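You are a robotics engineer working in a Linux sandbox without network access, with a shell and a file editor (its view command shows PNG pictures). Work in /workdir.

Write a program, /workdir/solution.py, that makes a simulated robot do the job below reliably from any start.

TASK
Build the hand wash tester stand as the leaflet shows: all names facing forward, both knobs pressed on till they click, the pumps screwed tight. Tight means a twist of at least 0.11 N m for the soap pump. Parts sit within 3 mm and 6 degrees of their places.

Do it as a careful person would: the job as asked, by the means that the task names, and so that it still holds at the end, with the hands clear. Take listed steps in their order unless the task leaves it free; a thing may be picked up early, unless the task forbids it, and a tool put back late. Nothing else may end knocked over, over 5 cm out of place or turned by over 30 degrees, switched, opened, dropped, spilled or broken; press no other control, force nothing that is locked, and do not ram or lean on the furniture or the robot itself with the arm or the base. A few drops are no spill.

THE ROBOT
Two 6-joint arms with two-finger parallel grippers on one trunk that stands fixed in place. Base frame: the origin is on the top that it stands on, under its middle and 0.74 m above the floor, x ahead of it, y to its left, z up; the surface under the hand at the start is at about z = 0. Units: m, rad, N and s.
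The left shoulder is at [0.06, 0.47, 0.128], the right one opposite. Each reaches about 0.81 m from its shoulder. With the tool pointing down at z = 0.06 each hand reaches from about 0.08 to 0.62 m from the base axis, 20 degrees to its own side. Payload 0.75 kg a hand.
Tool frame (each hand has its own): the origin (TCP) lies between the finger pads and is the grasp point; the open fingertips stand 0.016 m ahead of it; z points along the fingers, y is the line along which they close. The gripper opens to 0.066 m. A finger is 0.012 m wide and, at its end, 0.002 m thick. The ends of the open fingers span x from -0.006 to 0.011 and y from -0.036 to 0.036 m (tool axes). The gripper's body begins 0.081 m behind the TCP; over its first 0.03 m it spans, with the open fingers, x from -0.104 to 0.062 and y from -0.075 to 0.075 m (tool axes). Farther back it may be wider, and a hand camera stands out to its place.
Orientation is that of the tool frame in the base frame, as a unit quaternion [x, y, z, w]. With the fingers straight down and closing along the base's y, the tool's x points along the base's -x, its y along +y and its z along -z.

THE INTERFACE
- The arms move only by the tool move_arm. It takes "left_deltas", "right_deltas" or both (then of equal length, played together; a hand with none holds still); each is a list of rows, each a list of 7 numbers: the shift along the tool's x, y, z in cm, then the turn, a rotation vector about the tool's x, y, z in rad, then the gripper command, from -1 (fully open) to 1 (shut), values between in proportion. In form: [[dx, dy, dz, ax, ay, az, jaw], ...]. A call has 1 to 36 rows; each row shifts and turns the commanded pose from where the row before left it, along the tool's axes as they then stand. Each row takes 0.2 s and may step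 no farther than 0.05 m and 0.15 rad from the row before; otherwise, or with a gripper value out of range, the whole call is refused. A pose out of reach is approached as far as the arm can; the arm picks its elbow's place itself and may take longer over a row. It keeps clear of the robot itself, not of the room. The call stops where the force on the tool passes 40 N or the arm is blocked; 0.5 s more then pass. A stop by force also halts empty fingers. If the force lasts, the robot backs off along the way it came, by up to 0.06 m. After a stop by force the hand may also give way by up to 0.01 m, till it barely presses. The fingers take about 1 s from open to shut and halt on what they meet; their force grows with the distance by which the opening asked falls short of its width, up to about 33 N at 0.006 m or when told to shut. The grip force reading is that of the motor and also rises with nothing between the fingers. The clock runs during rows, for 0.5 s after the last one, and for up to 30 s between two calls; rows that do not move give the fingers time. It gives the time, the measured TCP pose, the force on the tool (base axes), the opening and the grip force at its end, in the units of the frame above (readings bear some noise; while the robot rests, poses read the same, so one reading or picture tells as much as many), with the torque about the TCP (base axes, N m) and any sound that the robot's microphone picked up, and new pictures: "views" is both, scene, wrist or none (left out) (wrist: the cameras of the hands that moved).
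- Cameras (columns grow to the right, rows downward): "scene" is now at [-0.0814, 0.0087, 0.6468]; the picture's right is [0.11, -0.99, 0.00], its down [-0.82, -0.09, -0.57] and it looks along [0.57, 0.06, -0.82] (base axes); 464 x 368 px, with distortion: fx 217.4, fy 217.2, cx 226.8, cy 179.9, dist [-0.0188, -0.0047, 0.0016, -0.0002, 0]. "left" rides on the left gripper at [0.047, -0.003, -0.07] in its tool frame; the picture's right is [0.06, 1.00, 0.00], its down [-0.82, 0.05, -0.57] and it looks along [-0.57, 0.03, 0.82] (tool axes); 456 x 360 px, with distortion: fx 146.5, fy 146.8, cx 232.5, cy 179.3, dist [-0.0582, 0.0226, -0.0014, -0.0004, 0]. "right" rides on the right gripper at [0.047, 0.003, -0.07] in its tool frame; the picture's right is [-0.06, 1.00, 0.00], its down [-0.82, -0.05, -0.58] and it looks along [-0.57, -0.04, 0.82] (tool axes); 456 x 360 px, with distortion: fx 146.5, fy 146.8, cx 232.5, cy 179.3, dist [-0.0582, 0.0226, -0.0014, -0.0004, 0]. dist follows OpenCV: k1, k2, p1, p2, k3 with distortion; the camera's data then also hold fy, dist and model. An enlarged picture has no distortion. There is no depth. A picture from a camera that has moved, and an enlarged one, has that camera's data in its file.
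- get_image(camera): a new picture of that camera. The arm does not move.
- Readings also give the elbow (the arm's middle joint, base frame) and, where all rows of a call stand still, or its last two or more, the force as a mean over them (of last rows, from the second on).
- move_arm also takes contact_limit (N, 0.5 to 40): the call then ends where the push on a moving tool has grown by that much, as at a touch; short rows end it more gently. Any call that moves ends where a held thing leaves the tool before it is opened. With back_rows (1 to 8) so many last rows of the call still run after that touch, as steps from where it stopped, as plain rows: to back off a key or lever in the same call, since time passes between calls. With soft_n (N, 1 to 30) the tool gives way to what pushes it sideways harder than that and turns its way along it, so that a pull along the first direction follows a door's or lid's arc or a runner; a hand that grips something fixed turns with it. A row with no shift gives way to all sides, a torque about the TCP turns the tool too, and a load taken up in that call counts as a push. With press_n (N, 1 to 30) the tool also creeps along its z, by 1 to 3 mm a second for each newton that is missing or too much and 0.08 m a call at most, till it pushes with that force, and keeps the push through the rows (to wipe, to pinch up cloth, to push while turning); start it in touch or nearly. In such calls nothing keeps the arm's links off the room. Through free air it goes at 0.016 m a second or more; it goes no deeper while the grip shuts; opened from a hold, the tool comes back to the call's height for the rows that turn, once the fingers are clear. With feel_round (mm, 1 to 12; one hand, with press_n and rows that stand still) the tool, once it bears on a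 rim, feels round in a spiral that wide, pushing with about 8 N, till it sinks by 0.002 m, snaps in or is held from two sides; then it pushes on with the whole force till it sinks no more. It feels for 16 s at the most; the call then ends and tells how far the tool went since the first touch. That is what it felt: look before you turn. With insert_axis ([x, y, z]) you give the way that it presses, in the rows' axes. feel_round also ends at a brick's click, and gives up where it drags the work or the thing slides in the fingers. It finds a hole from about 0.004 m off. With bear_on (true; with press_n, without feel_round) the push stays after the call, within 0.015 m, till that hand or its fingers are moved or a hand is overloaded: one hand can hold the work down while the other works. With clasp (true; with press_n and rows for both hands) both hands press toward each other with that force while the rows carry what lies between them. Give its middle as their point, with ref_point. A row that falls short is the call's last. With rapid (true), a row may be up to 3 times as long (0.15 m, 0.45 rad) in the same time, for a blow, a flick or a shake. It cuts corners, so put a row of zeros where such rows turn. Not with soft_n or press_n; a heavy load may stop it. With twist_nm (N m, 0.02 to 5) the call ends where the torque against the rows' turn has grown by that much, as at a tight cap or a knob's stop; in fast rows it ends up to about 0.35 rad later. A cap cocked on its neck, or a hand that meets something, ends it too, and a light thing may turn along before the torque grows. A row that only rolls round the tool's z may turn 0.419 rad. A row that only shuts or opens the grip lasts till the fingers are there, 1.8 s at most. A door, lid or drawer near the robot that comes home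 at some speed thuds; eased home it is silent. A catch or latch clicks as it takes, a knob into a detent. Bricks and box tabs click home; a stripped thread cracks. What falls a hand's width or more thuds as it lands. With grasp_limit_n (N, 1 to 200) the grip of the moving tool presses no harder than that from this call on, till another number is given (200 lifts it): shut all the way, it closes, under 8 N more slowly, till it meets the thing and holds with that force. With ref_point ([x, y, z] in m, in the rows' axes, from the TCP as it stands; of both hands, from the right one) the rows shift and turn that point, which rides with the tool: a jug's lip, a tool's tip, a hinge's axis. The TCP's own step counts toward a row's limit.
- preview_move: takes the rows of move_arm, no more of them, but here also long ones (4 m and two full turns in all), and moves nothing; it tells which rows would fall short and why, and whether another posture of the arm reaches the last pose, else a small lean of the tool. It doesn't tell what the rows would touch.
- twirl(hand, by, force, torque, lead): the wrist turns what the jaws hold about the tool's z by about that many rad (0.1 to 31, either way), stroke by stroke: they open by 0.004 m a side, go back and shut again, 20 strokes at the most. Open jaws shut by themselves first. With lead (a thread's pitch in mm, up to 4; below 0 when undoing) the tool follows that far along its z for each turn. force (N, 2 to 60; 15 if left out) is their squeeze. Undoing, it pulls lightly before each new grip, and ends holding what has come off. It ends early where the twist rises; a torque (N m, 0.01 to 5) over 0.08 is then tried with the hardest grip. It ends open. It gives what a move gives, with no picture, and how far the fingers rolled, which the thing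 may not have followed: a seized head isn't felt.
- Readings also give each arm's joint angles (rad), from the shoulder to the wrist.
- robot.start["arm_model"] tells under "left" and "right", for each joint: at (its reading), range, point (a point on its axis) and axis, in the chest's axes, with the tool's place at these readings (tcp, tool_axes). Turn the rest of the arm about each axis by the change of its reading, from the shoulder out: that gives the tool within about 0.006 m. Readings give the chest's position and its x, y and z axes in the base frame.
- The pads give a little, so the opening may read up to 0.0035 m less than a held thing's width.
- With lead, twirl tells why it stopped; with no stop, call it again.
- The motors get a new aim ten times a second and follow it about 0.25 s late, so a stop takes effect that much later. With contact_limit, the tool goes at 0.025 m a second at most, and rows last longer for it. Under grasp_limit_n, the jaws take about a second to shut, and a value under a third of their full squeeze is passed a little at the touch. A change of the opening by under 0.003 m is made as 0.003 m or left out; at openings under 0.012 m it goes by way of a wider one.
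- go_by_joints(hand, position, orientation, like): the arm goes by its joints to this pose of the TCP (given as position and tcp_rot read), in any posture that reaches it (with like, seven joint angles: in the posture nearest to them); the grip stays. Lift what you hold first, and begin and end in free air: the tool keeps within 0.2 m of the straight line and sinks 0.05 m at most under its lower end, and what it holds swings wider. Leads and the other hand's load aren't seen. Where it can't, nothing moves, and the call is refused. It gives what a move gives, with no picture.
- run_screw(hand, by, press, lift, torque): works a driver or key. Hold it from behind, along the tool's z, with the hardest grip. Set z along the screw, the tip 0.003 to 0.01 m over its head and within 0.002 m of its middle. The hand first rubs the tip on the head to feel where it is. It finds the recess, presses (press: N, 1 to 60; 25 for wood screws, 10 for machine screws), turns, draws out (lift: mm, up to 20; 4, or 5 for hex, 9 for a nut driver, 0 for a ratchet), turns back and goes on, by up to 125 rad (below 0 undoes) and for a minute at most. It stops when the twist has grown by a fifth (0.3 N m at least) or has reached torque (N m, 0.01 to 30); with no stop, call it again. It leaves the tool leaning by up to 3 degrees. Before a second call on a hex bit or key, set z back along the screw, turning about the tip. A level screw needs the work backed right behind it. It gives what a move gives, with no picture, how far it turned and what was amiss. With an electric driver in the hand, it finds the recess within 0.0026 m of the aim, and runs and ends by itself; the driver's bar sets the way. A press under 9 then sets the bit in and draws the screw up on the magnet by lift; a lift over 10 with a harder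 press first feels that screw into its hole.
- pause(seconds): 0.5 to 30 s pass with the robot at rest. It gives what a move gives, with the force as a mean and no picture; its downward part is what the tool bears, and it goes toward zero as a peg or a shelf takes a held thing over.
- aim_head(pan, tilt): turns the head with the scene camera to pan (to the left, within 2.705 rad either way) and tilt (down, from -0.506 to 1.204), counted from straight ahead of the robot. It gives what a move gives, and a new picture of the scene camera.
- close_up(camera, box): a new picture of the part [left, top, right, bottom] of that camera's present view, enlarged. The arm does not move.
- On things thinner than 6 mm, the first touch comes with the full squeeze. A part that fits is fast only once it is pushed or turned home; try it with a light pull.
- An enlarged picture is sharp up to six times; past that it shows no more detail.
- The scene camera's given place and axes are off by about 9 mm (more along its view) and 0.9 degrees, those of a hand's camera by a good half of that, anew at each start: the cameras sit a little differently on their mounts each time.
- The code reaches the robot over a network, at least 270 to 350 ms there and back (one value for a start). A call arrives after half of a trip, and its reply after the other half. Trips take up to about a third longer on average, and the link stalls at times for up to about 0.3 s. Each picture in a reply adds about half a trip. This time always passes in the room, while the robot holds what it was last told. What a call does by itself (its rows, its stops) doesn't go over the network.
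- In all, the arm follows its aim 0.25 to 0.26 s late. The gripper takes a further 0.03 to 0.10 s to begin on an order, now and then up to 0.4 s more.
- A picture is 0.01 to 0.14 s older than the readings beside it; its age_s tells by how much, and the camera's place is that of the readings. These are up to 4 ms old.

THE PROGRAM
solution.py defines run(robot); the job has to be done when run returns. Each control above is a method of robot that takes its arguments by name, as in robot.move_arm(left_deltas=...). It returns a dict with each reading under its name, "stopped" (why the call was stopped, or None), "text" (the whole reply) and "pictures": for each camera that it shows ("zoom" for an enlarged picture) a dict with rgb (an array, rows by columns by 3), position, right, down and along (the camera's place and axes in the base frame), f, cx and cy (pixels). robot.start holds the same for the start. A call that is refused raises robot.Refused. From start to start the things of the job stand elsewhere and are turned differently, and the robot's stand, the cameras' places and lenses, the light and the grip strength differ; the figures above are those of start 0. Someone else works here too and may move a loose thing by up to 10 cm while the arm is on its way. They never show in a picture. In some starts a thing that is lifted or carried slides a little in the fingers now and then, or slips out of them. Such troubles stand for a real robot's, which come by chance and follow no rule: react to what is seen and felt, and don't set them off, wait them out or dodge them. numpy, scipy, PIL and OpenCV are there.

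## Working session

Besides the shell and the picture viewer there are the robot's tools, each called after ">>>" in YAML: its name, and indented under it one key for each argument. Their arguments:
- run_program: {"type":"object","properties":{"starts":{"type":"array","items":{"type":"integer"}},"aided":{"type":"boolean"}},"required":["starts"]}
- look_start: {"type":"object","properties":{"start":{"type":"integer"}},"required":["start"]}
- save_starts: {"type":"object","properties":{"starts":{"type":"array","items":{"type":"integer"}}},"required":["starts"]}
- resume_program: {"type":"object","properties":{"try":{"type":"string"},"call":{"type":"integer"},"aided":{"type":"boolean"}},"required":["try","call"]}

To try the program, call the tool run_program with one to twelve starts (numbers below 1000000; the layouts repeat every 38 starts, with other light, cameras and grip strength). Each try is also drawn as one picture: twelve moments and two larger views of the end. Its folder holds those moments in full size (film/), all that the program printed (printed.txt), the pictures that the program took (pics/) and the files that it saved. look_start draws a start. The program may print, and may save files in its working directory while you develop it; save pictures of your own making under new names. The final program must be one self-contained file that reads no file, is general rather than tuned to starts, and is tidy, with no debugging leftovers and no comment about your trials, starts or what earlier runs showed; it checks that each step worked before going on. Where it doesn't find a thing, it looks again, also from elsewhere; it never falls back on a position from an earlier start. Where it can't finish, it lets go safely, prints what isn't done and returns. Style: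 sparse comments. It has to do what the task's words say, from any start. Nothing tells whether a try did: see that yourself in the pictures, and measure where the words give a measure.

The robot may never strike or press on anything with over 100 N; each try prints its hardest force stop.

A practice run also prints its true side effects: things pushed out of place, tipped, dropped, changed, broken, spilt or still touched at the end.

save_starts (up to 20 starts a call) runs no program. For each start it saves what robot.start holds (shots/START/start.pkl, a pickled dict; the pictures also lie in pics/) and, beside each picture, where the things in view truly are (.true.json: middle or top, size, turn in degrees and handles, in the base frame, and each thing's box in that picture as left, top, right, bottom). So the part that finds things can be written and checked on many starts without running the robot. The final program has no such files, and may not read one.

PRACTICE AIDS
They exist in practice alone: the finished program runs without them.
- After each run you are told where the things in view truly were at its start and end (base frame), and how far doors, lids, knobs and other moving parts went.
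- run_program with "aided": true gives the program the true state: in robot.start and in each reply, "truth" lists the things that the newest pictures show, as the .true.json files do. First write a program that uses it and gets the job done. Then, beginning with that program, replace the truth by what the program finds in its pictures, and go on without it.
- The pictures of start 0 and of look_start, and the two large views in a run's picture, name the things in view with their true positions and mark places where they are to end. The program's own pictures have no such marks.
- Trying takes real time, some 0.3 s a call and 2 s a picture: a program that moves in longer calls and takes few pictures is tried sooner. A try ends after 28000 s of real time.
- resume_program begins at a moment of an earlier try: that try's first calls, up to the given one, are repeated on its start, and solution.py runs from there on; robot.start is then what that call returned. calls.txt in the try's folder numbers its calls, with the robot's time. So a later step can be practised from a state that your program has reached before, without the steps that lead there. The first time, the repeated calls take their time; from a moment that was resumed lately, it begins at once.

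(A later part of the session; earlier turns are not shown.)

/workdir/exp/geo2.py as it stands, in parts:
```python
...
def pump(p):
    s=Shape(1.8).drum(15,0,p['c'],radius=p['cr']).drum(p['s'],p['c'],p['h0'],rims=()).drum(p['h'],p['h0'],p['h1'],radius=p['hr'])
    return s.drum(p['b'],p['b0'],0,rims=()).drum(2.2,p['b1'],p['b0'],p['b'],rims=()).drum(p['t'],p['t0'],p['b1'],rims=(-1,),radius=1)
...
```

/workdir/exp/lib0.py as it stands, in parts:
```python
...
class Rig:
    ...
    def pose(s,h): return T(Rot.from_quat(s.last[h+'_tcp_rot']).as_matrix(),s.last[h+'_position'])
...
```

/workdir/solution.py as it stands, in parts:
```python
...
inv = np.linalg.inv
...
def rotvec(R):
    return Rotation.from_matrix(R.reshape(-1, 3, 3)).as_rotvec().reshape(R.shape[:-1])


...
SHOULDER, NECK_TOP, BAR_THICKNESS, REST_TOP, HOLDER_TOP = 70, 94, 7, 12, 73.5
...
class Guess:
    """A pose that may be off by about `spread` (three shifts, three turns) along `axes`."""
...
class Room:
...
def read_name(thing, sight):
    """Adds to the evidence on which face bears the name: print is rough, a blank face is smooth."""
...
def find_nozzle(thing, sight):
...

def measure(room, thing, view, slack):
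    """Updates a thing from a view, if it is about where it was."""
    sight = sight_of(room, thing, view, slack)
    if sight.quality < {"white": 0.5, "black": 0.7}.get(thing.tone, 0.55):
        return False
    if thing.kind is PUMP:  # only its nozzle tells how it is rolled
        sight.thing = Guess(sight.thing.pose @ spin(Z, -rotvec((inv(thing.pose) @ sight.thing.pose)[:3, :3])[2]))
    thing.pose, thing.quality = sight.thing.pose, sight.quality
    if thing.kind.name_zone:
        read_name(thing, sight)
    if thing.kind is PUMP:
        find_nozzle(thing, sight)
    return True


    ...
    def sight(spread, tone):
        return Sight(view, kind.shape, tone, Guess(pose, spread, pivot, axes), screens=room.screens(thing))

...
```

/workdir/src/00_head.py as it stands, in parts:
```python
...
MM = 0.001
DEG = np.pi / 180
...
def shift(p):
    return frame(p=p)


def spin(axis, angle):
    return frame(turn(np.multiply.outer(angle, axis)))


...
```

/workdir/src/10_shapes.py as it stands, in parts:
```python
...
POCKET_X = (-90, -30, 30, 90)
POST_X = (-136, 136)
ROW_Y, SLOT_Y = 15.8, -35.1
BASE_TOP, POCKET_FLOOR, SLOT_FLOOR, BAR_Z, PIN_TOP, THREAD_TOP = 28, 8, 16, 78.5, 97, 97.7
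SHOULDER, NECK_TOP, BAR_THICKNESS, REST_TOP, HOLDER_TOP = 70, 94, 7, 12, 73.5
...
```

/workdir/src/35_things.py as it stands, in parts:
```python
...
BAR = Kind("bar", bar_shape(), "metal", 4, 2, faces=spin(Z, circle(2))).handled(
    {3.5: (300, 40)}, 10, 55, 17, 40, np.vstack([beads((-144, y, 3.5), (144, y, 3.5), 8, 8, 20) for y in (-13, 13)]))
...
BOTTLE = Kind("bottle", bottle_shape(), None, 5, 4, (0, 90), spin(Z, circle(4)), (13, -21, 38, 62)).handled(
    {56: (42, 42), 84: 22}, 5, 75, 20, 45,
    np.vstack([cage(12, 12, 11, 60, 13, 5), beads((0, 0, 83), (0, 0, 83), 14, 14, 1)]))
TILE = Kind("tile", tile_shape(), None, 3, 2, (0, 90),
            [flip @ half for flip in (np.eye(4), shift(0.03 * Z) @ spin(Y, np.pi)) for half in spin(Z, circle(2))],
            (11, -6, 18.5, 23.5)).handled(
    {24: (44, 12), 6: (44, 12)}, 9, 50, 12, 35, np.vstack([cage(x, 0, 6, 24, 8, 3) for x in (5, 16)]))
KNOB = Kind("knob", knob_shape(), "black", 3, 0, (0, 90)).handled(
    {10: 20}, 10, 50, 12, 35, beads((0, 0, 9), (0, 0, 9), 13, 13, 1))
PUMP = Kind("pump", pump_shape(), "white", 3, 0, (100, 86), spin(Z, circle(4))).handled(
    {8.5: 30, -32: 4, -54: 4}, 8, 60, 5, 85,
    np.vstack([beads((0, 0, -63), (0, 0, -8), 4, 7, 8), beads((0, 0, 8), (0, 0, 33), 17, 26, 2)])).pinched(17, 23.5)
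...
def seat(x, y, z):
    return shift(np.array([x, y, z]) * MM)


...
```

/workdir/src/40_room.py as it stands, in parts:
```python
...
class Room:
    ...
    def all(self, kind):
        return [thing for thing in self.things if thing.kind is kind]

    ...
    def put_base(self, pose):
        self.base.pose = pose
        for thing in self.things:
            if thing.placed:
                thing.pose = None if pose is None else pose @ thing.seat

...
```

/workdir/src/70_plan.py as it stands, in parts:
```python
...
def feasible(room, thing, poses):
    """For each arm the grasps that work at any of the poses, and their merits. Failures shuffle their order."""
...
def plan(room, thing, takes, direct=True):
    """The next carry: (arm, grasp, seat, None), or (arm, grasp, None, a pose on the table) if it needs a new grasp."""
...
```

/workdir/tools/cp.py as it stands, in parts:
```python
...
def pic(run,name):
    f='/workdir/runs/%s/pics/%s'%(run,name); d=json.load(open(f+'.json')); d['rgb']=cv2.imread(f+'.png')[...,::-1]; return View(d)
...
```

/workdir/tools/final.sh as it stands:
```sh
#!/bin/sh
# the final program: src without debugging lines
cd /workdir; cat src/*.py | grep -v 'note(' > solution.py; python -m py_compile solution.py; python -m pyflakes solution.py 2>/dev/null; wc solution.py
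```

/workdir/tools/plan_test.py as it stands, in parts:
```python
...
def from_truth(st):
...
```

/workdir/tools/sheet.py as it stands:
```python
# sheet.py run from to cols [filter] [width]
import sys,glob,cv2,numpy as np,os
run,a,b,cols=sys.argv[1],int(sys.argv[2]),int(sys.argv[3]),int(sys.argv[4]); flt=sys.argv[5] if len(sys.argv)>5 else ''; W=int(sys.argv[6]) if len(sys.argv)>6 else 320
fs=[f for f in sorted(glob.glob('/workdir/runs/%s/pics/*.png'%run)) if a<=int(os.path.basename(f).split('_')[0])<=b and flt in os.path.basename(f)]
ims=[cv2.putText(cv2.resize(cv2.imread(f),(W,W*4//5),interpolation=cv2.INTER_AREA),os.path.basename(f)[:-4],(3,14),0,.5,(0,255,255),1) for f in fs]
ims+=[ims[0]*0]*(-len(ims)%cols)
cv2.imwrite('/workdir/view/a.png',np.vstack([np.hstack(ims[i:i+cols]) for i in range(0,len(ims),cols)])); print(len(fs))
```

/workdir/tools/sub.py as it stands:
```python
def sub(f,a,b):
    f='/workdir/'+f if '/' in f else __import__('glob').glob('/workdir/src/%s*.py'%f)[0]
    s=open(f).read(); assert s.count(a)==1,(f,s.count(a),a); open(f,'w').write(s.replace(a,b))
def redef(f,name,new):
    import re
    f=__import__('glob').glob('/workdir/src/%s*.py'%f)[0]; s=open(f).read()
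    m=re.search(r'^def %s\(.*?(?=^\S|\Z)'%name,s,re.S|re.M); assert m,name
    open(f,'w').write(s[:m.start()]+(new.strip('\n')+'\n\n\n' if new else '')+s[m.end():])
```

View /workdir/view/a.png

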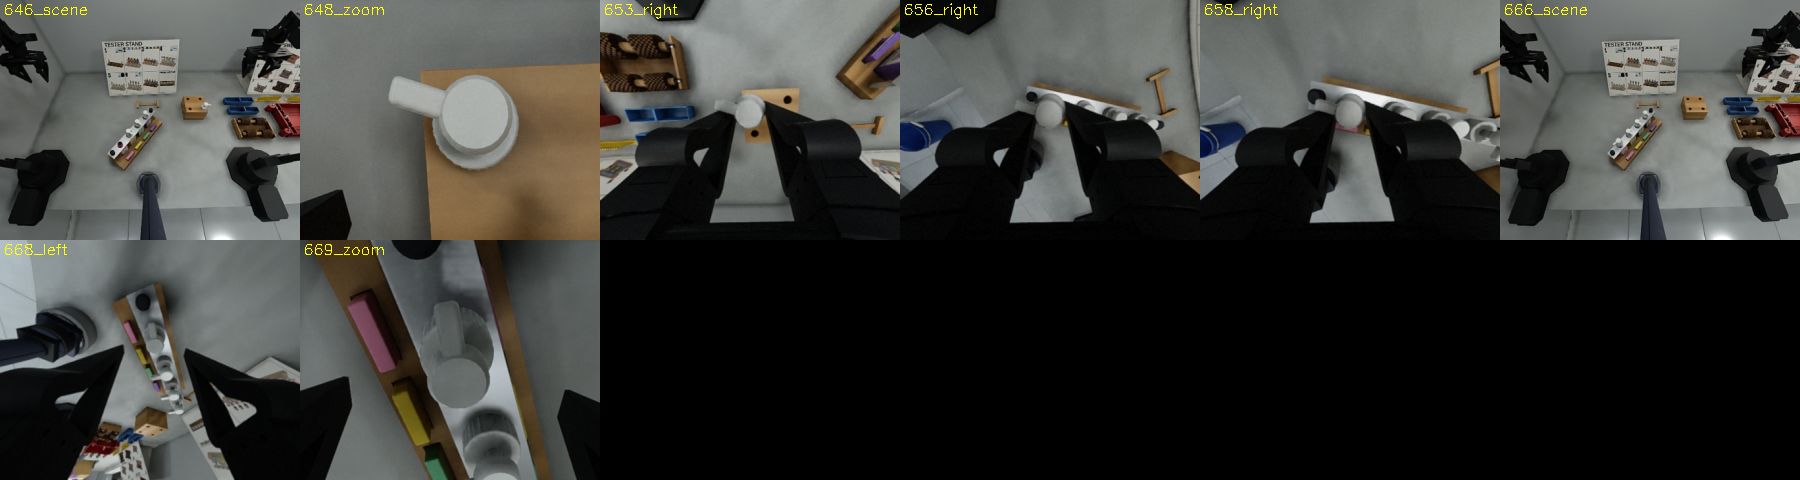

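```bash
cd /workdir && cat > exp/t25.py <<'E'
__name__='x'; exec(open('/workdir/tools/plan_test.py').read())
room=from_truth(0); print()
for t in room.things:
    if t.kind in (BOTTLE,TILE,BAR): t.placed=True
for t,x in zip(room.all(KNOB),POST_X): t.seat=seat(x,ROW_Y,BAR_Z+BAR_THICKNESS); t.placed=True
P=[t for t in room.all(PUMP) if t.crooked][0]
for t,x in zip([t for t in room.all(PUMP) if t is not P],POCKET_X[1:]): t.seat=seat(x,ROW_Y,THREAD_TOP-8); t.placed=True; t.nozzle=0
room.put_base(room.base.pose); p0=P.pose.copy()
for dz in (2,0,-1,-2,-3,-4,-5):
    out=[]
    for tilt in (0,4):
      P.pose=shift(dz*MM*Z)@p0@spin(X,tilt*DEG)
      for f in (0,2,4,6):
        P.failures=f; takes=feasible(room,P,P.pose[None])
        try: r=plan(room,P,takes); r='seat' if r[2] is not None else 'detour'
        except Failed: r='-'
        out.append('%d:%s'%(sum(len(v[0]) for v in takes.values()),r))
      out.append('|')
    print(dz,*out,flush=True)
E
timeout 550 python exp/t25.py
```

```text
holder [ 0.38 -0.26] 
2 253:seat 320:seat 335:seat 341:seat | 242:seat 326:seat 338:seat 344:seat |
0 154:seat 180:seat 269:seat 337:seat | 144:seat 203:seat 260:seat 333:seat |
-1 48:seat 160:seat 185:seat 272:seat | 74:seat 147:seat 207:seat 273:seat |
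-2 11:- 49:seat 164:seat 188:seat | 26:seat 82:seat 150:seat 214:seat |
-3 0:- 11:- 49:seat 167:seat | 3:- 27:seat 91:seat 154:seat |
-4 0:- 0:- 11:- 49:seat | 0:- 3:- 32:seat 96:seat |
-5 0:- 0:- 0:- 11:- | 0:- 0:- 3:- 38:seat |
```

```bash
cd /workdir && python - <<'E'
exec(open('/workdir/tools/sub.py').read())
sub('60','''    if thing.kind is PUMP:  # only its nozzle tells how it is rolled
        sight.thing = Guess(sight.thing.pose @ spin(Z, -rotvec((inv(thing.pose) @ sight.thing.pose)[:3, :3])[2]))
    thing.pose, thing.quality = sight.thing.pose, sight.quality
    if thing.kind.name_zone:
        read_name(thing, sight)
    if thing.kind is PUMP:
        find_nozzle(thing, sight)
    return True
''','''    thing.pose = pump_pose(thing, sight) if thing.kind is PUMP else sight.thing.pose
    thing.quality = sight.quality
    if thing.kind.name_zone:
        read_name(thing, sight)
    return True
''')
sub('60','''def measure(room, thing, view, slack):
''','''def pump_pose(pump, sight):
    """Only its nozzle tells how a pump is rolled, and one in the holder can't be sunk into it."""
    pose = sight.thing.pose @ spin(Z, -rotvec((inv(pump.pose) @ sight.thing.pose)[:3, :3])[2])
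    sight.thing = Guess(pose)
    find_nozzle(pump, sight)
    in_holder = np.isclose(pump.rest[2, 3], HOLDER_TOP * MM)
    return shift(in_holder * max(HOLDER_TOP * MM - pose[2, 3], 0) * Z) @ pose


def measure(room, thing, view, slack):
''')
E
cat > exp/t26.py <<'E'
__name__='x'; exec(open('/workdir/tools/plan_test.py').read())
room=from_truth(0); P=[t for t in room.all(PUMP) if t.crooked][0]; P.rest=shift(HOLDER_TOP*MM*Z)
v=pic('041_start304','648_zoom')
P.pose=shift((.349,-.296,.070)); print(measure(room,P,v,8),P.pose[:3,3],P.quality,P.nozzle)
print([r[2,3] for r in PUMP.rests+PUMP.tumbles])
E
python exp/t26.py; tools/final.sh; python tools/unused.py; cp -r src bak/src_042; cp solution.py bak/final_042.py
```

```text
holder [ 0.38 -0.26] True [ 0.35 -0.3   0.07] 1.0 5.934119456780721
[np.float64(0.01800455502077851), np.float64(0.014963460753897363), np.float64(0.066), np.float64(0.06132046423487351), np.float64(0.04730544366138003), np.float64(0.026088598115356087), np.float64(0.015), np.float64(0.02596750061430236), np.float64(0.03698168465605643), np.float64(0.042365742448732126), np.float64(0.041299999999999996)]
  2351  13921 111177 solution.py
unused names {'_'}
undefined set() unused imports set()
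attrs never read set()
long Counter({120: 20})
```

>>> run_program:
  starts: [342,354,356,357,358,360,361,362,363,365,376]

```text
start 342: the program ran to its end; ended at 2154 s after 791 calls; force stops 0; side effects: none; picture: runs/042_start342/film.png
truly, at the start (base frame, m): tester base middle [0.21, 0.047, 0.048], turned -39.0 degrees; pink tester bottle middle [0.321, 0.244, 0.047], turned 25.0 degrees; pink scent tile middle [0.396, 0.367, 0.015], turned -166.0 degrees; yellow tester bottle middle [0.581, 0.317, 0.047], turned -138.0 degrees; yellow scent tile middle [0.234, 0.342, 0.015], turned 30.0 degrees; green tester bottle middle [0.452, 0.2, 0.047], turned 164.0 degrees; green scent tile middle [0.134, 0.22, 0.015], turned 32.0 degrees; purple tester bottle middle [0.142, 0.334, 0.047], turned -85.0 degrees; purple scent tile middle [0.434, 0.42, 0.015], turned -169.0 degrees; locking bar middle [0.439, -0.004, 0.015], turned -89.0 degrees; soap pump middle [0.575, -0.312, 0.019], turned -131.0 degrees; soap pump middle [0.305, -0.21, 0.019], turned 129.0 degrees; soap pump middle [0.196, -0.242, 0.019], turned 21.0 degrees; soap pump middle [0.349, -0.301, 0.062], turned -19.0 degrees; locking knob middle [0.415, -0.392, 0.009], turned 114.0 degrees; locking knob middle [0.298, -0.379, 0.009], turned -149.0 degrees
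truly, at the end (base frame, m): tester base middle [0.21, 0.053, 0.048], turned -39.0 degrees; pink tester bottle middle [0.15, 0.123, 0.055], turned -39.0 degrees; pink scent tile middle [0.118, 0.082, 0.031], turned -39.0 degrees; yellow tester bottle middle [0.197, 0.085, 0.055], turned -39.0 degrees; yellow scent tile middle [0.165, 0.044, 0.031], turned -39.0 degrees; green tester bottle middle [0.243, 0.047, 0.055], turned -39.0 degrees; green scent tile middle [0.211, 0.007, 0.031], turned -39.0 degrees; purple tester bottle middle [0.29, 0.009, 0.055], turned -39.0 degrees; purple scent tile middle [0.258, -0.03, 0.031], turned -39.0 degrees; locking bar middle [0.22, 0.066, 0.082], turned -39.0 degrees; soap pump middle [0.147, 0.118, 0.077], turned -36.0 degrees; soap pump middle [0.193, 0.08, 0.077], turned -39.0 degrees; soap pump middle [0.24, 0.043, 0.077], turned -41.0 degrees; soap pump middle [0.286, 0.005, 0.077], turned -37.0 degrees; locking knob middle [0.114, 0.151, 0.095], turned 34.0 degrees; locking knob middle [0.326, -0.02, 0.095], turned -139.0 degrees
yellow bottle: stopped in row 5 (left hand): the held thing left the tool; the commanded pose is now the measured one
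yellow bottle: no hand can move the yellow bottle
yellow bottle: no hand can move the yellow bottle
yellow bottle: no hand can move the yellow bottle
yellow bottle: no hand can move the yellow bottle
yellow bottle: no free way for the left arm
The stand is built.

start 354: the program ran to its end; ended at 2264 s after 860 calls; force stops 0; side effects: none; picture: runs/042_start354/film.png
truly, at the start (base frame, m): tester base middle [0.264, 0.02, 0.048], turned -90.0 degrees; pink tester bottle middle [0.081, 0.335, 0.047], turned -139.0 degrees; pink scent tile middle [0.29, 0.22, 0.015], turned -28.0 degrees; yellow tester bottle middle [0.417, 0.28, 0.047], turned 178.0 degrees; yellow scent tile middle [0.106, 0.026, 0.015], turned -26.0 degrees; green tester bottle middle [0.537, 0.294, 0.047], turned -76.0 degrees; green scent tile middle [0.361, 0.094, 0.015], turned 145.0 degrees; purple tester bottle middle [0.218, 0.299, 0.047], turned -161.0 degrees; purple scent tile middle [0.382, 0.029, 0.015], turned 118.0 degrees; locking bar middle [0.443, -0.014, 0.015], turned -93.0 degrees; soap pump middle [0.365, -0.127, 0.019], turned -102.0 degrees; soap pump middle [0.269, -0.376, 0.019], turned 57.0 degrees; soap pump middle [0.392, -0.383, 0.019], turned -53.0 degrees; soap pump middle [0.136, -0.186, 0.019], turned 164.0 degrees; locking knob middle [0.298, -0.313, 0.009], turned -88.0 degrees; locking knob middle [0.376, -0.043, 0.009], turned -109.0 degrees
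truly, at the end (base frame, m): tester base middle [0.263, 0.019, 0.048], turned -90.0 degrees; pink tester bottle middle [0.28, 0.109, 0.055], turned -91.0 degrees; pink scent tile middle [0.229, 0.109, 0.031], turned -90.0 degrees; yellow tester bottle middle [0.279, 0.049, 0.055], turned -91.0 degrees; yellow scent tile middle [0.229, 0.049, 0.031], turned -90.0 degrees; green tester bottle middle [0.279, -0.011, 0.055], turned -91.0 degrees; green scent tile middle [0.228, -0.011, 0.031], turned -90.0 degrees; purple tester bottle middle [0.279, -0.071, 0.055], turned -91.0 degrees; purple scent tile middle [0.227, -0.071, 0.031], turned -90.0 degrees; locking bar middle [0.28, 0.019, 0.082], turned -90.0 degrees; soap pump middle [0.274, 0.109, 0.077], turned -91.0 degrees; soap pump middle [0.273, -0.011, 0.077], turned -88.0 degrees; soap pump middle [0.273, -0.071, 0.077], turned -90.0 degrees; soap pump middle [0.274, 0.049, 0.077], turned -91.0 degrees; locking knob middle [0.28, 0.155, 0.095], turned 16.0 degrees; locking knob middle [0.278, -0.117, 0.095], turned 174.0 degrees
The stand is built.

start 356: the program ran to its end; ended at 2236 s after 839 calls; force stops 0; side effects: none; picture: runs/042_start356/film.png
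truly, at the start (base frame, m): tester base middle [0.304, 0.06, 0.048], turned 90.0 degrees; pink tester bottle middle [0.317, 0.269, 0.047], turned 94.0 degrees; pink scent tile middle [0.121, 0.121, 0.015], turned 2.0 degrees; yellow tester bottle middle [0.228, 0.333, 0.047], turned 40.0 degrees; yellow scent tile middle [0.26, 0.251, 0.015], turned 120.0 degrees; green tester bottle middle [0.321, 0.455, 0.047], turned 52.0 degrees; green scent tile middle [0.406, 0.274, 0.015], turned 28.0 degrees; purple tester bottle middle [0.119, 0.029, 0.047], turned -152.0 degrees; purple scent tile middle [0.194, 0.237, 0.015], turned 8.0 degrees; locking bar middle [0.434, 0.04, 0.015], turned -93.0 degrees; soap pump middle [0.213, -0.347, 0.019], turned 97.0 degrees; soap pump middle [0.197, 0.091, 0.019], turned -53.0 degrees; soap pump middle [0.227, -0.151, 0.019], turned -151.0 degrees; locking knob middle [0.173, -0.066, 0.009], turned -61.0 degrees; locking knob middle [0.127, -0.147, 0.009], turned -93.0 degrees; bar rest middle [0.434, 0.04, 0.006], turned -93.0 degrees
truly, at the end (base frame, m): tester base middle [0.302, 0.06, 0.048], turned 89.0 degrees; pink tester bottle middle [0.285, -0.03, 0.055], turned 89.0 degrees; pink scent tile middle [0.336, -0.03, 0.031], turned 89.0 degrees; yellow tester bottle middle [0.286, 0.03, 0.055], turned 89.0 degrees; yellow scent tile middle [0.337, 0.029, 0.031], turned 89.0 degrees; green tester bottle middle [0.286, 0.09, 0.055], turned 88.0 degrees; green scent tile middle [0.338, 0.089, 0.031], turned 89.0 degrees; purple tester bottle middle [0.287, 0.15, 0.055], turned 89.0 degrees; purple scent tile middle [0.338, 0.149, 0.031], turned 90.0 degrees; locking bar middle [0.286, 0.06, 0.082], turned -91.0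 degrees; soap pump middle [0.292, 0.09, 0.077], turned 88.0 degrees; soap pump middle [0.291, -0.03, 0.077], turned 94.0 degrees; soap pump middle [0.291, 0.03, 0.077], turned 90.0 degrees; soap pump middle [0.293, 0.15, 0.077], turned 89.0 degrees; locking knob middle [0.288, 0.196, 0.095], turned 28.0 degrees; locking knob middle [0.285, -0.076, 0.095], turned 173.0 degrees
bar: the bar has slid in the fingers
The stand is built.

start 357: the program ran to its end; ended at 2189 s after 787 calls; force stops 0; side effects: none; picture: runs/042_start357/film.png
truly, at the start (base frame, m): tester base middle [0.317, 0.013, 0.048], turned -89.0 degrees; pink tester bottle middle [0.308, 0.261, 0.047], turned -119.0 degrees; pink scent tile middle [0.411, 0.191, 0.015], turned 105.0 degrees; yellow tester bottle middle [0.282, 0.38, 0.047], turned -82.0 degrees; yellow scent tile middle [0.072, 0.246, 0.015], turned 116.0 degrees; green tester bottle middle [0.423, 0.322, 0.047], turned -1.0 degrees; green scent tile middle [0.149, 0.167, 0.015], turned 163.0 degrees; purple tester bottle middle [0.139, 0.031, 0.047], turned -121.0 degrees; purple scent tile middle [0.216, 0.103, 0.015], turned 114.0 degrees; locking bar middle [0.424, 0.001, 0.015], turned -87.0 degrees; soap pump middle [0.277, -0.374, 0.019], turned 59.0 degrees; soap pump middle [0.116, -0.16, 0.019], turned -34.0 degrees; soap pump middle [0.549, -0.346, 0.019], turned -94.0 degrees; soap pump middle [0.121, -0.28, 0.019], turned 20.0 degrees; locking knob middle [0.224, 0.011, 0.009], turned 138.0 degrees; locking knob middle [0.282, -0.288, 0.009], turned 71.0 degrees
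truly, at the end (base frame, m): tester base middle [0.313, 0.011, 0.048], turned -89.0 degrees; pink tester bottle middle [0.328, 0.101, 0.055], turned -90.0 degrees; pink scent tile middle [0.277, 0.101, 0.031], turned -89.0 degrees; yellow tester bottle middle [0.329, 0.041, 0.055], turned -90.0 degrees; yellow scent tile middle [0.278, 0.041, 0.031], turned -89.0 degrees; green tester bottle middle [0.329, -0.018, 0.055], turned -90.0 degrees; green scent tile middle [0.278, -0.019, 0.031], turned -90.0 degrees; purple tester bottle middle [0.33, -0.079, 0.055], turned -90.0 degrees; purple scent tile middle [0.279, -0.079, 0.031], turned -90.0 degrees; locking bar middle [0.329, 0.011, 0.082], turned -89.0 degrees; soap pump middle [0.324, -0.079, 0.077], turned -88.0 degrees; soap pump middle [0.324, -0.018, 0.077], turned -92.0 degrees; soap pump middle [0.323, 0.101, 0.077], turned -89.0 degrees; soap pump middle [0.323, 0.041, 0.077], turned -90.0 degrees; locking knob middle [0.328, 0.148, 0.095], turned -177.0 degrees; locking knob middle [0.33, -0.124, 0.095], turned 41.0 degrees
The stand is built.

start 358: the program ran to its end; ended at 1796 s after 679 calls; force stops 0; side effects: none; picture: runs/042_start358/film.png
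truly, at the start (base frame, m): tester base middle [0.306, 0.042, 0.048], turned -95.0 degrees; pink tester bottle middle [0.168, 0.334, 0.047], turned 89.0 degrees; pink scent tile middle [0.217, 0.126, 0.015], turned -81.0 degrees; yellow tester bottle middle [0.242, 0.333, 0.047], turned -158.0 degrees; yellow scent tile middle [0.309, 0.384, 0.015], turned 101.0 degrees; green tester bottle middle [0.42, 0.361, 0.047], turned 177.0 degrees; green scent tile middle [0.363, 0.267, 0.015], turned -165.0 degrees; purple tester bottle middle [0.448, 0.217, 0.047], turned 128.0 degrees; purple scent tile middle [0.109, 0.131, 0.015], turned -93.0 degrees; locking bar middle [0.431, -0.024, 0.015], turned -86.0 degrees; soap pump middle [0.116, -0.037, 0.019], turned 14.0 degrees; soap pump middle [0.189, -0.326, 0.019], turned 120.0 degrees; soap pump middle [0.335, -0.199, 0.061], turned 44.0 degrees; soap pump middle [0.523, -0.28, 0.019], turned -72.0 degrees; locking knob middle [0.161, -0.2, 0.009], turned -177.0 degrees; locking knob middle [0.271, -0.299, 0.009], turned 87.0 degrees
truly, at the end (base frame, m): tester base middle [0.304, 0.041, 0.048], turned -95.0 degrees; pink tester bottle middle [0.328, 0.129, 0.055], turned -95.0 degrees; pink scent tile middle [0.278, 0.133, 0.031], turned -95.0 degrees; yellow tester bottle middle [0.323, 0.069, 0.055], turned -96.0 degrees; yellow scent tile middle [0.272, 0.074, 0.031], turned -95.0 degrees; green tester bottle middle [0.317, 0.009, 0.055], turned -96.0 degrees; green scent tile middle [0.267, 0.014, 0.031], turned -95.0 degrees; purple tester bottle middle [0.312, -0.05, 0.055], turned -95.0 degrees; purple scent tile middle [0.261, -0.045, 0.031], turned -95.0 degrees; locking bar middle [0.321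, 0.04, 0.082], turned -95.0 degrees; soap pump middle [0.312, 0.01, 0.077], turned -96.0 degrees; soap pump middle [0.317, 0.07, 0.077], turned -94.0 degrees; soap pump middle [0.322, 0.13, 0.077], turned -91.0 degrees; soap pump middle [0.307, -0.05, 0.077], turned -96.0 degrees; locking knob middle [0.308, -0.096, 0.095], turned 104.0 degrees; locking knob middle [0.332, 0.175, 0.095], turned -143.0 degrees
The stand is built.

start 360: the program ran to its end; ended at 2144 s after 798 calls; force stops 0; side effects: none; picture: runs/042_start360/film.png
truly, at the start (base frame, m): tester base middle [0.303, 0.045, 0.048], turned -90.0 degrees; pink tester bottle middle [0.302, 0.338, 0.047], turned 56.0 degrees; pink scent tile middle [0.489, 0.02, 0.015], turned -92.0 degrees; yellow tester bottle middle [0.522, 0.396, 0.047], turned -105.0 degrees; yellow scent tile middle [0.226, 0.42, 0.015], turned 30.0 degrees; green tester bottle middle [0.159, 0.244, 0.047], turned -168.0 degrees; green scent tile middle [0.386, 0.34, 0.015], turned 53.0 degrees; purple tester bottle middle [0.151, 0.141, 0.047], turned -38.0 degrees; purple scent tile middle [0.255, 0.256, 0.015], turned -48.0 degrees; locking bar middle [0.419, 0.097, 0.015], turned -98.0 degrees; soap pump middle [0.312, -0.339, 0.019], turned -169.0 degrees; soap pump middle [0.55, -0.263, 0.019], turned 158.0 degrees; soap pump middle [0.166, -0.137, 0.019], turned -117.0 degrees; soap pump middle [0.174, 0.026, 0.019], turned 126.0 degrees; locking knob middle [0.364, -0.348, 0.009], turned -176.0 degrees; locking knob middle [0.183, -0.254, 0.009], turned -19.0 degrees
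truly, at the end (base frame, m): tester base middle [0.3, 0.046, 0.048], turned -89.0 degrees; pink tester bottle middle [0.314, 0.136, 0.055], turned -89.0 degrees; pink scent tile middle [0.263, 0.135, 0.031], turned -89.0 degrees; yellow tester bottle middle [0.315, 0.076, 0.055], turned -89.0 degrees; yellow scent tile middle [0.264, 0.075, 0.031], turned -89.0 degrees; green tester bottle middle [0.316, 0.016, 0.055], turned -90.0 degrees; green scent tile middle [0.265, 0.015, 0.031], turned -89.0 degrees; purple tester bottle middle [0.317, -0.044, 0.055], turned -89.0 degrees; purple scent tile middle [0.266, -0.045, 0.031], turned -89.0 degrees; locking bar middle [0.315, 0.046, 0.082], turned 91.0 degrees; soap pump middle [0.31, 0.076, 0.077], turned -88.0 degrees; soap pump middle [0.31, 0.016, 0.077], turned -88.0 degrees; soap pump middle [0.308, 0.136, 0.077], turned -89.0 degrees; soap pump middle [0.311, -0.044, 0.077], turned -89.0 degrees; locking knob middle [0.318, -0.09, 0.095], turned -113.0 degrees; locking knob middle [0.313, 0.182, 0.095], turned 98.0 degrees
base: the hands' pictures of the base don't agree
yellow bottle: the yellow bottle has slid in the fingers
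pump: the pump has slid in the fingers
The stand is built.

start 361: the program ran to its end; ended at 2299 s after 857 calls; force stops 0; side effects: none; picture: runs/042_start361/film.png
truly, at the start (base frame, m): tester base middle [0.31, 0.06, 0.048], turned -84.0 degrees; pink tester bottle middle [0.637, 0.342, 0.047], turned 87.0 degrees; pink scent tile middle [0.099, 0.086, 0.015], turned 67.0 degrees; yellow tester bottle middle [0.151, 0.301, 0.047], turned 174.0 degrees; yellow scent tile middle [0.094, 0.168, 0.015], turned -30.0 degrees; green tester bottle middle [0.385, 0.286, 0.047], turned 102.0 degrees; green scent tile middle [0.233, 0.372, 0.015], turned 137.0 degrees; purple tester bottle middle [0.219, 0.288, 0.047], turned 128.0 degrees; purple scent tile middle [0.522, 0.431, 0.015], turned -33.0 degrees; locking bar middle [0.435, 0.051, 0.015], turned -89.0 degrees; soap pump middle [0.182, -0.22, 0.019], turned -133.0 degrees; soap pump middle [0.314, -0.205, 0.061], turned -145.0 degrees; soap pump middle [0.189, -0.337, 0.019], turned 84.0 degrees; soap pump middle [0.52, -0.272, 0.019], turned 151.0 degrees; locking knob middle [0.209, -0.056, 0.009], turned -103.0 degrees; locking knob middle [0.414, -0.301, 0.009], turned 131.0 degrees
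truly, at the end (base frame, m): tester base middle [0.308, 0.061, 0.048], turned -84.0 degrees; pink tester bottle middle [0.314, 0.153, 0.055], turned -84.0 degrees; pink scent tile middle [0.263, 0.147, 0.031], turned -84.0 degrees; yellow tester bottle middle [0.32, 0.093, 0.055], turned -84.0 degrees; yellow scent tile middle [0.27, 0.087, 0.031], turned -84.0 degrees; green tester bottle middle [0.327, 0.033, 0.055], turned -84.0 degrees; green scent tile middle [0.277, 0.027, 0.031], turned -84.0 degrees; purple tester bottle middle [0.333, -0.027, 0.055], turned -84.0 degrees; purple scent tile middle [0.283, -0.032, 0.031], turned -84.0 degrees; locking bar middle [0.323, 0.063, 0.082], turned 96.0 degrees; soap pump middle [0.321, 0.033, 0.077], turned -85.0 degrees; soap pump middle [0.315, 0.092, 0.077], turned -82.0 degrees; soap pump middle [0.328, -0.027, 0.077], turned -82.0 degrees; soap pump middle [0.308, 0.152, 0.077], turned -82.0 degrees; locking knob middle [0.309, 0.198, 0.095], turned 27.0 degrees; locking knob middle [0.339, -0.072, 0.095], turned 104.0 degrees
bar: the bar won't go in
The stand is built.

start 362: the program ran to its end; ended at 1905 s after 721 calls; force stops 0; side effects: none; picture: runs/042_start362/film.png
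truly, at the start (base frame, m): tester base middle [0.321, 0.025, 0.048], turned 92.0 degrees; pink tester bottle middle [0.488, 0.321, 0.047], turned 123.0 degrees; pink scent tile middle [0.217, -0.02, 0.015], turned 77.0 degrees; yellow tester bottle middle [0.437, 0.212, 0.047], turned 120.0 degrees; yellow scent tile middle [0.571, 0.396, 0.015], turned -167.0 degrees; green tester bottle middle [0.404, 0.304, 0.047], turned 136.0 degrees; green scent tile middle [0.195, -0.075, 0.015], turned 159.0 degrees; purple tester bottle middle [0.221, 0.166, 0.047], turned 137.0 degrees; purple scent tile middle [0.308, 0.382, 0.015], turned -108.0 degrees; locking bar middle [0.453, -0.022, 0.015], turned -90.0 degrees; soap pump middle [0.279, -0.298, 0.019], turned -42.0 degrees; soap pump middle [0.473, -0.388, 0.019], turned -147.0 degrees; soap pump middle [0.156, -0.301, 0.019], turned 32.0 degrees; soap pump middle [0.194, -0.2, 0.019], turned -51.0 degrees; locking knob middle [0.526, -0.277, 0.009], turned -109.0 degrees; locking knob middle [0.143, -0.188, 0.009], turned -21.0 degrees
truly, at the end (base frame, m): tester base middle [0.319, 0.025, 0.048], turned 92.0 degrees; pink tester bottle middle [0.306, -0.066, 0.055], turned 92.0 degrees; pink scent tile middle [0.357, -0.064, 0.031], turned 92.0 degrees; yellow tester bottle middle [0.304, -0.006, 0.055], turned 92.0 degrees; yellow scent tile middle [0.355, -0.004, 0.031], turned 92.0 degrees; green tester bottle middle [0.301, 0.054, 0.055], turned 92.0 degrees; green scent tile middle [0.352, 0.055, 0.031], turned 92.0 degrees; purple tester bottle middle [0.299, 0.114, 0.055], turned 92.0 degrees; purple scent tile middle [0.35, 0.116, 0.031], turned 92.0 degrees; locking bar middle [0.303,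 0.024, 0.082], turned -88.0 degrees; soap pump middle [0.305, 0.114, 0.077], turned 95.0 degrees; soap pump middle [0.309, -0.006, 0.077], turned 94.0 degrees; soap pump middle [0.311, -0.066, 0.077], turned 97.0 degrees; soap pump middle [0.307, 0.054, 0.077], turned 93.0 degrees; locking knob middle [0.297, 0.16, 0.095], turned -148.0 degrees; locking knob middle [0.308, -0.112, 0.095], turned -78.0 degrees
pump: the pump has slid in the fingers
The stand is built.

start 363: the program ran to its end; ended at 2004 s after 747 calls; force stops 0; side effects: none; picture: runs/042_start363/film.png
truly, at the start (base frame, m): tester base middle [0.261, 0.013, 0.048], turned 50.0 degrees; pink tester bottle middle [0.274, 0.221, 0.047], turned 98.0 degrees; pink scent tile middle [0.472, 0.342, 0.015], turned -8.0 degrees; yellow tester bottle middle [0.424, 0.201, 0.047], turned -3.0 degrees; yellow scent tile middle [0.118, 0.201, 0.015], turned 82.0 degrees; green tester bottle middle [0.429, 0.432, 0.047], turned 44.0 degrees; green scent tile middle [0.298, 0.342, 0.015], turned 106.0 degrees; purple tester bottle middle [0.373, 0.293, 0.047], turned -43.0 degrees; purple scent tile middle [0.14, 0.358, 0.015], turned 113.0 degrees; locking bar middle [0.435, -0.005, 0.015], turned -90.0 degrees; soap pump middle [0.255, -0.203, 0.019], turned -147.0 degrees; soap pump middle [0.255, -0.352, 0.019], turned -29.0 degrees; soap pump middle [0.12, -0.187, 0.019], turned 54.0 degrees; soap pump middle [0.52, -0.273, 0.019], turned -58.0 degrees; locking knob middle [0.489, -0.156, 0.009], turned 36.0 degrees; locking knob middle [0.183, -0.257, 0.009], turned 83.0 degrees
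truly, at the end (base frame, m): tester base middle [0.258, 0.016, 0.048], turned 51.0 degrees; pink tester bottle middle [0.189, -0.044, 0.055], turned 50.0 degrees; pink scent tile middle [0.228, -0.076, 0.031], turned 52.0 degrees; yellow tester bottle middle [0.226, 0.003, 0.055], turned 51.0 degrees; yellow scent tile middle [0.266, -0.03, 0.031], turned 51.0 degrees; green tester bottle middle [0.264, 0.05, 0.055], turned 51.0 degrees; green scent tile middle [0.304, 0.018, 0.031], turned 51.0 degrees; purple tester bottle middle [0.302, 0.096, 0.055], turned 51.0 degrees; purple scent tile middle [0.341, 0.064, 0.031], turned 51.0 degrees; locking bar middle [0.245, 0.026, 0.082], turned -129.0 degrees; soap pump middle [0.306, 0.092, 0.077], turned 54.0 degrees; soap pump middle [0.268, 0.047, 0.077], turned 54.0 degrees; soap pump middle [0.193, -0.048, 0.077], turned 49.0 degrees; soap pump middle [0.23, 0.0, 0.077], turned 51.0 degrees; locking knob middle [0.16, -0.08, 0.095], turned -134.0 degrees; locking knob middle [0.33, 0.132, 0.095], turned -76.0 degrees
green tile: the name on the green tile doesn't face forward
green tile: the green tile needs another grasp
The stand is built.

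start 365: the program ran to its end; ended at 2349 s after 873 calls; force stops 0; side effects: none; picture: runs/042_start365/film.png
truly, at the start (base frame, m): tester base middle [0.333, 0.013, 0.048], turned -94.0 degrees; pink tester bottle middle [0.106, 0.244, 0.047], turned 150.0 degrees; pink scent tile middle [0.371, 0.316, 0.015], turned -69.0 degrees; yellow tester bottle middle [0.357, 0.228, 0.047], turned 133.0 degrees; yellow scent tile middle [0.474, 0.293, 0.015], turned -136.0 degrees; green tester bottle middle [0.489, 0.368, 0.047], turned 112.0 degrees; green scent tile middle [0.156, -0.036, 0.015], turned -115.0 degrees; purple tester bottle middle [0.235, 0.258, 0.047], turned -118.0 degrees; purple scent tile middle [0.158, 0.143, 0.015], turned 120.0 degrees; locking bar middle [0.459, 0.02, 0.015], turned -90.0 degrees; soap pump middle [0.166, -0.323, 0.019], turned -130.0 degrees; soap pump middle [0.306, -0.183, 0.019], turned 47.0 degrees; soap pump middle [0.14, -0.203, 0.019], turned 115.0 degrees; soap pump middle [0.531, -0.254, 0.019], turned 131.0 degrees; locking knob middle [0.245, -0.001, 0.009], turned 114.0 degrees; locking knob middle [0.234, -0.381, 0.009], turned -140.0 degrees
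truly, at the end (base frame, m): tester base middle [0.331, 0.01, 0.048], turned -94.0 degrees; pink tester bottle middle [0.354, 0.099, 0.055], turned -95.0 degrees; pink scent tile middle [0.303, 0.102, 0.031], turned -94.0 degrees; yellow tester bottle middle [0.349, 0.039, 0.055], turned -94.0 degrees; yellow scent tile middle [0.299, 0.043, 0.031], turned -94.0 degrees; green tester bottle middle [0.345, -0.021, 0.055], turned -95.0 degrees; green scent tile middle [0.294, -0.017, 0.031], turned -93.0 degrees; purple tester bottle middle [0.342, -0.081, 0.055], turned -94.0 degrees; purple scent tile middle [0.29, -0.078, 0.031], turned -94.0 degrees; locking bar middle [0.347, 0.009, 0.082], turned -94.0 degrees; soap pump middle [0.348, 0.099, 0.077], turned -92.0 degrees; soap pump middle [0.34, -0.021, 0.077], turned -92.0 degrees; soap pump middle [0.39, -0.061, 0.013], turned 160.0 degrees; soap pump middle [0.343, 0.039, 0.077], turned -92.0 degrees; locking knob middle [0.338, -0.127, 0.095], turned -40.0 degrees; locking knob middle [0.357, 0.145, 0.095], turned 3.0 degrees
yellow bottle: stopped in row 8 (left hand): the held thing left the tool; the commanded pose is now the measured one
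yellow bottle: stopped in row 6 (left hand): the held thing left the tool; the commanded pose is now the measured one
pump: the pump has slid in the fingers
pump: stopped in row 15 (right hand): the held thing left the tool; the commanded pose is now the measured one
pump: no hand can move the pump
pump: no hand can move the pump
pump: no hand can move the pump
pump: no hand can move the pump
pump: no hand can move the pump
pump: no hand can move the pump
pump: no hand can move the pump
pump: no hand can move the pump
pump: no hand can move the pump
pump: no hand can move the pump
pump: no hand can move the pump
pump: no hand can move the pump
pump: no hand can move the pump
Not done: pump, the last check

start 376: the program ran to its end; ended at 1887 s after 706 calls; force stops 0; side effects: none; picture: runs/042_start376/film.png
truly, at the start (base frame, m): tester base middle [0.318, 0.04, 0.048], turned -86.0 degrees; pink tester bottle middle [0.589, 0.315, 0.047], turned -124.0 degrees; pink scent tile middle [0.19, -0.008, 0.015], turned -106.0 degrees; yellow tester bottle middle [0.261, 0.279, 0.047], turned -126.0 degrees; yellow scent tile middle [0.136, 0.304, 0.015], turned -144.0 degrees; green tester bottle middle [0.441, 0.31, 0.047], turned -131.0 degrees; green scent tile middle [0.364, 0.338, 0.015], turned 178.0 degrees; purple tester bottle middle [0.18, 0.073, 0.047], turned 27.0 degrees; purple scent tile middle [0.327, 0.396, 0.015], turned -59.0 degrees; locking bar middle [0.449, 0.033, 0.015], turned -85.0 degrees; soap pump middle [0.516, -0.386, 0.019], turned -151.0 degrees; soap pump middle [0.238, -0.271, 0.019], turned -155.0 degrees; soap pump middle [0.484, -0.281, 0.019], turned 121.0 degrees; soap pump middle [0.231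, -0.215, 0.019], turned -131.0 degrees; locking knob middle [0.278, -0.172, 0.009], turned 21.0 degrees; locking knob middle [0.203, -0.118, 0.009], turned -94.0 degrees
truly, at the end (base frame, m): tester base middle [0.317, 0.04, 0.048], turned -86.0 degrees; pink tester bottle middle [0.327, 0.131, 0.055], turned -87.0 degrees; pink scent tile middle [0.276, 0.128, 0.031], turned -86.0 degrees; yellow tester bottle middle [0.331, 0.071, 0.055], turned -86.0 degrees; yellow scent tile middle [0.28, 0.067, 0.031], turned -87.0 degrees; green tester bottle middle [0.335, 0.011, 0.055], turned -87.0 degrees; green scent tile middle [0.284, 0.008, 0.031], turned -87.0 degrees; purple tester bottle middle [0.339, -0.049, 0.055], turned -86.0 degrees; purple scent tile middle [0.289, -0.052, 0.031], turned -86.0 degrees; locking bar middle [0.333, 0.041, 0.082], turned -86.0 degrees; soap pump middle [0.329, 0.011, 0.077], turned -88.0 degrees; soap pump middle [0.325, 0.07, 0.077], turned -85.0 degrees; soap pump middle [0.334, -0.049, 0.077], turned -85.0 degrees; soap pump middle [0.321, 0.13, 0.077], turned -84.0 degrees; locking knob middle [0.342, -0.095, 0.095], turned -156.0 degrees; locking knob middle [0.323, 0.177, 0.095], turned 140.0 degrees
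The stand is built.
```

```bash
cd /workdir; ls runs/042_start365/pics | grep png | sort -n | tail -42 | tr '\n' ' '; python tools/sheet.py 042_start365 830 870 5 "" 370
```

```text
723_zoom.png 735_right.png 736_zoom.png 746_right.png 747_zoom.png 749_scene.png 751_right.png 752_zoom.png 766_right.png 767_zoom.png 778_right.png 779_zoom.png 792_right.png 793_zoom.png 808_right.png 809_zoom.png 811_scene.png 813_zoom.png 818_right.png 820_right.png 822_right.png 830_scene.png 832_left.png 833_zoom.png 847_left.png 848_zoom.png 859_left.png 860_zoom.png 873_left.png 874_zoom.png 889_left.png 890_zoom.png 892_scene.png 895_scene.png 898_scene.png 901_scene.png 904_scene.png 907_scene.png 910_scene.png 913_scene.png 916_scene.png 919_scene.png 7
```

View /workdir/view/a.png

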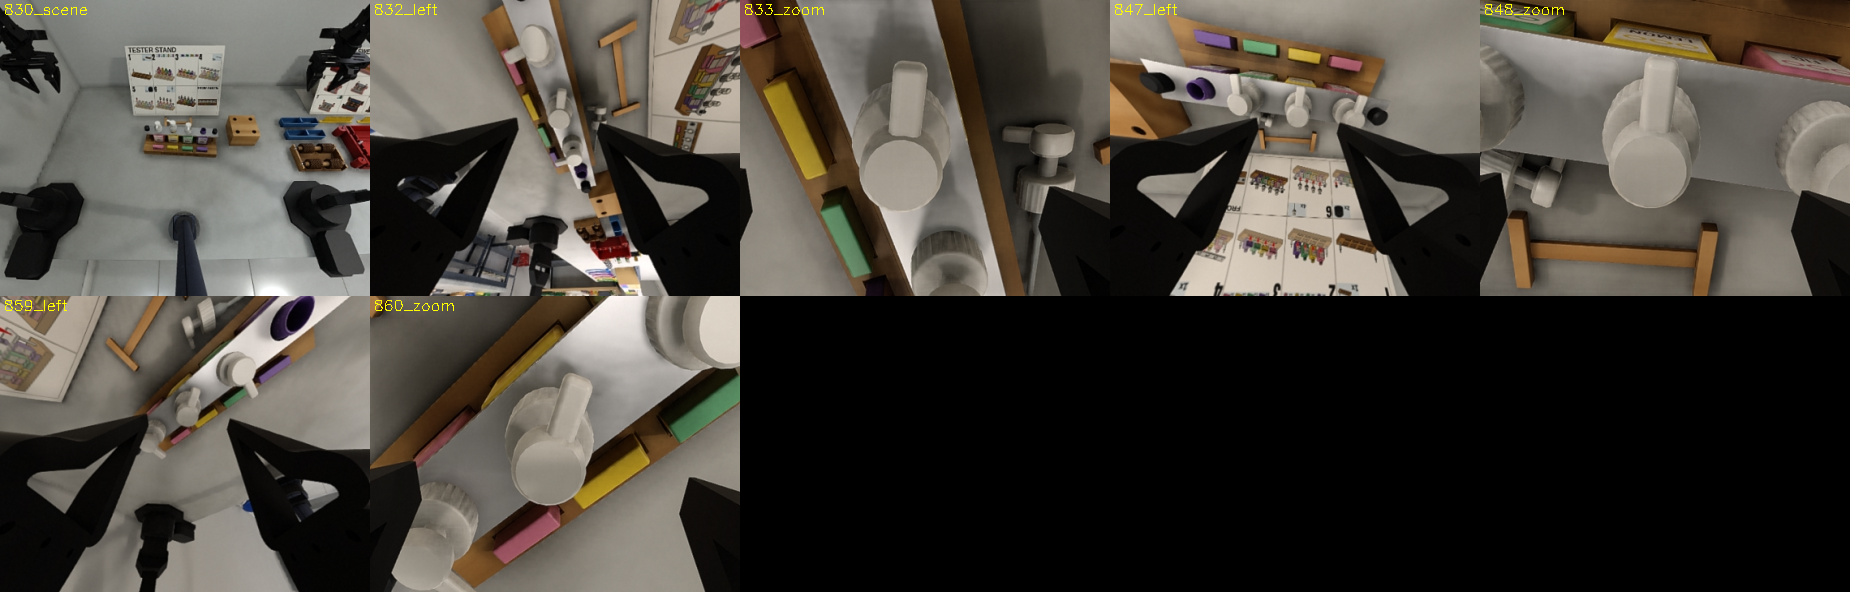

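```bash
cd /workdir; sed -n 1,75p src/40_room.py; sed -n '/^def hand_balls/,/^class /p' src/30_arm.py | head -50; nproc
```

```text
# ---------------------------------------------------------------- keeping clear

WALL_Y, WALL_X, CRUISE = 0.572, 0.745, 0.12
FIXTURES = [  # the robot's own foot, trunk, head and shoulders, and the space beside the work area
    Shape(9).drum(52, 0, 45).solids[0],
    block((-0.03, -0.03, 0), (0.03, 0.03, 0.8)),
    block((-0.16, -0.07, 0.55), (0.03, 0.07, 0.8)),
    *[Shape(9).drum(118, 0, 80, at=(60, y)).solids[0] for y in (-470, 470)],
    block((0.17, -1.0, 0), (0.52, -0.462, 0.05)),
    block((0.5, -1.0, 0), (0.75, -0.6, 0.3)),
]
UNSEEN = [block((0, -0.45, 0), (0.7, 0.5, 0.11)),  # kept out of till the table has been surveyed
          Solid([(x, y, z) for y in (-0.3, 0.33) for x, z in ((0.49, 0), (0.64, 0.28), (0.75, 0.28), (0.75, 0))])]
TABLE = np.array([(0.02, -0.47), (0.68, 0.52)])


def clearance(balls, obstacles, cap=0.05, floor=True):
    """The least gap, for each set of balls, to the table, the walls and the obstacles."""
    centres, radii = balls[..., :3], balls[..., 3]
    gaps = np.minimum(WALL_Y - centres[..., 1], WALL_X - centres[..., 0])
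    gaps = np.minimum((np.minimum(gaps, centres[..., 2] + 0.003) if floor else gaps) - radii, cap)
    for solid, pose in obstacles:
        corners = carry(pose, solid.corners)
        low, high = corners.min(0), corners.max(0)
        near = centres[..., 2] < high[2] + radii + cap
        for axis in (0, 1):
            near &= np.abs(centres[..., axis] - (low[axis] + high[axis]) / 2) < (high[axis] - low[axis]) / 2 + radii + cap
        if near.any():
            gaps[near] = np.minimum(gaps[near], solid.gap(carry(inv(pose), centres[near])) - radii[near])
    return gaps.min(-1)


def ramp(arm, a, b, pace=1.0):
    """Evenly spaced joint angles from a to b, one for each row of a move."""
    probe = arm.tool(np.linspace(a, b, 9))
    length = norm(np.diff(probe[:, :3, 3], axis=0), axis=1).max() * 8
    angle = norm(rotvec((inv(probe[:-1]) @ probe[1:])[:, :3, :3]), axis=1).max() * 8
    n = int(max(length / 0.04, angle / 0.135, np.abs(b - a).max() / 0.18) / pace) + 1
    return np.linspace(a, b, n + 1)[1:]


class Room:
    """The robot, the things on its table, and free ways between them."""

    def __init__(self, robot):
        self.link = Link(robot)
        self.head = Camera(self.link, "scene")
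        self.arms = [Arm(self.link, "left"), Arm(self.link, "right")]
        self.things, self.unseen = make_things(), UNSEEN
        self.base, self.picture, self.ready = self.things[0], None, False

    def all(self, kind):
        return [thing for thing in self.things if thing.kind is kind]

    def other(self, arm):
        return self.arms[arm is self.arms[0]]

    @property
    def bearer(self):
        return next((arm for arm in self.arms if arm.held), None)

    def put_base(self, pose):
        self.base.pose = pose
        for thing in self.things:
            if thing.placed:
                thing.pose = None if pose is None else pose @ thing.seat

    def screens(self, *ignored):
        return [(solid, thing.pose) for thing in self.things if thing.pose is not None and thing not in ignored
                for solid in thing.shape.solids]

    def obstacles(self, *ignored):
        return [(solid, np.eye(4)) for solid in FIXTURES + self.unseen] + self.screens(*ignored)

    @staticmethod
def hand_balls(opening):
    finger = FINGER_BALLS + [0, opening / 2, 0, 0]
    return np.vstack([finger, finger * [1, -1, 1, 1], HAND_BALLS])


class Link:
2
```

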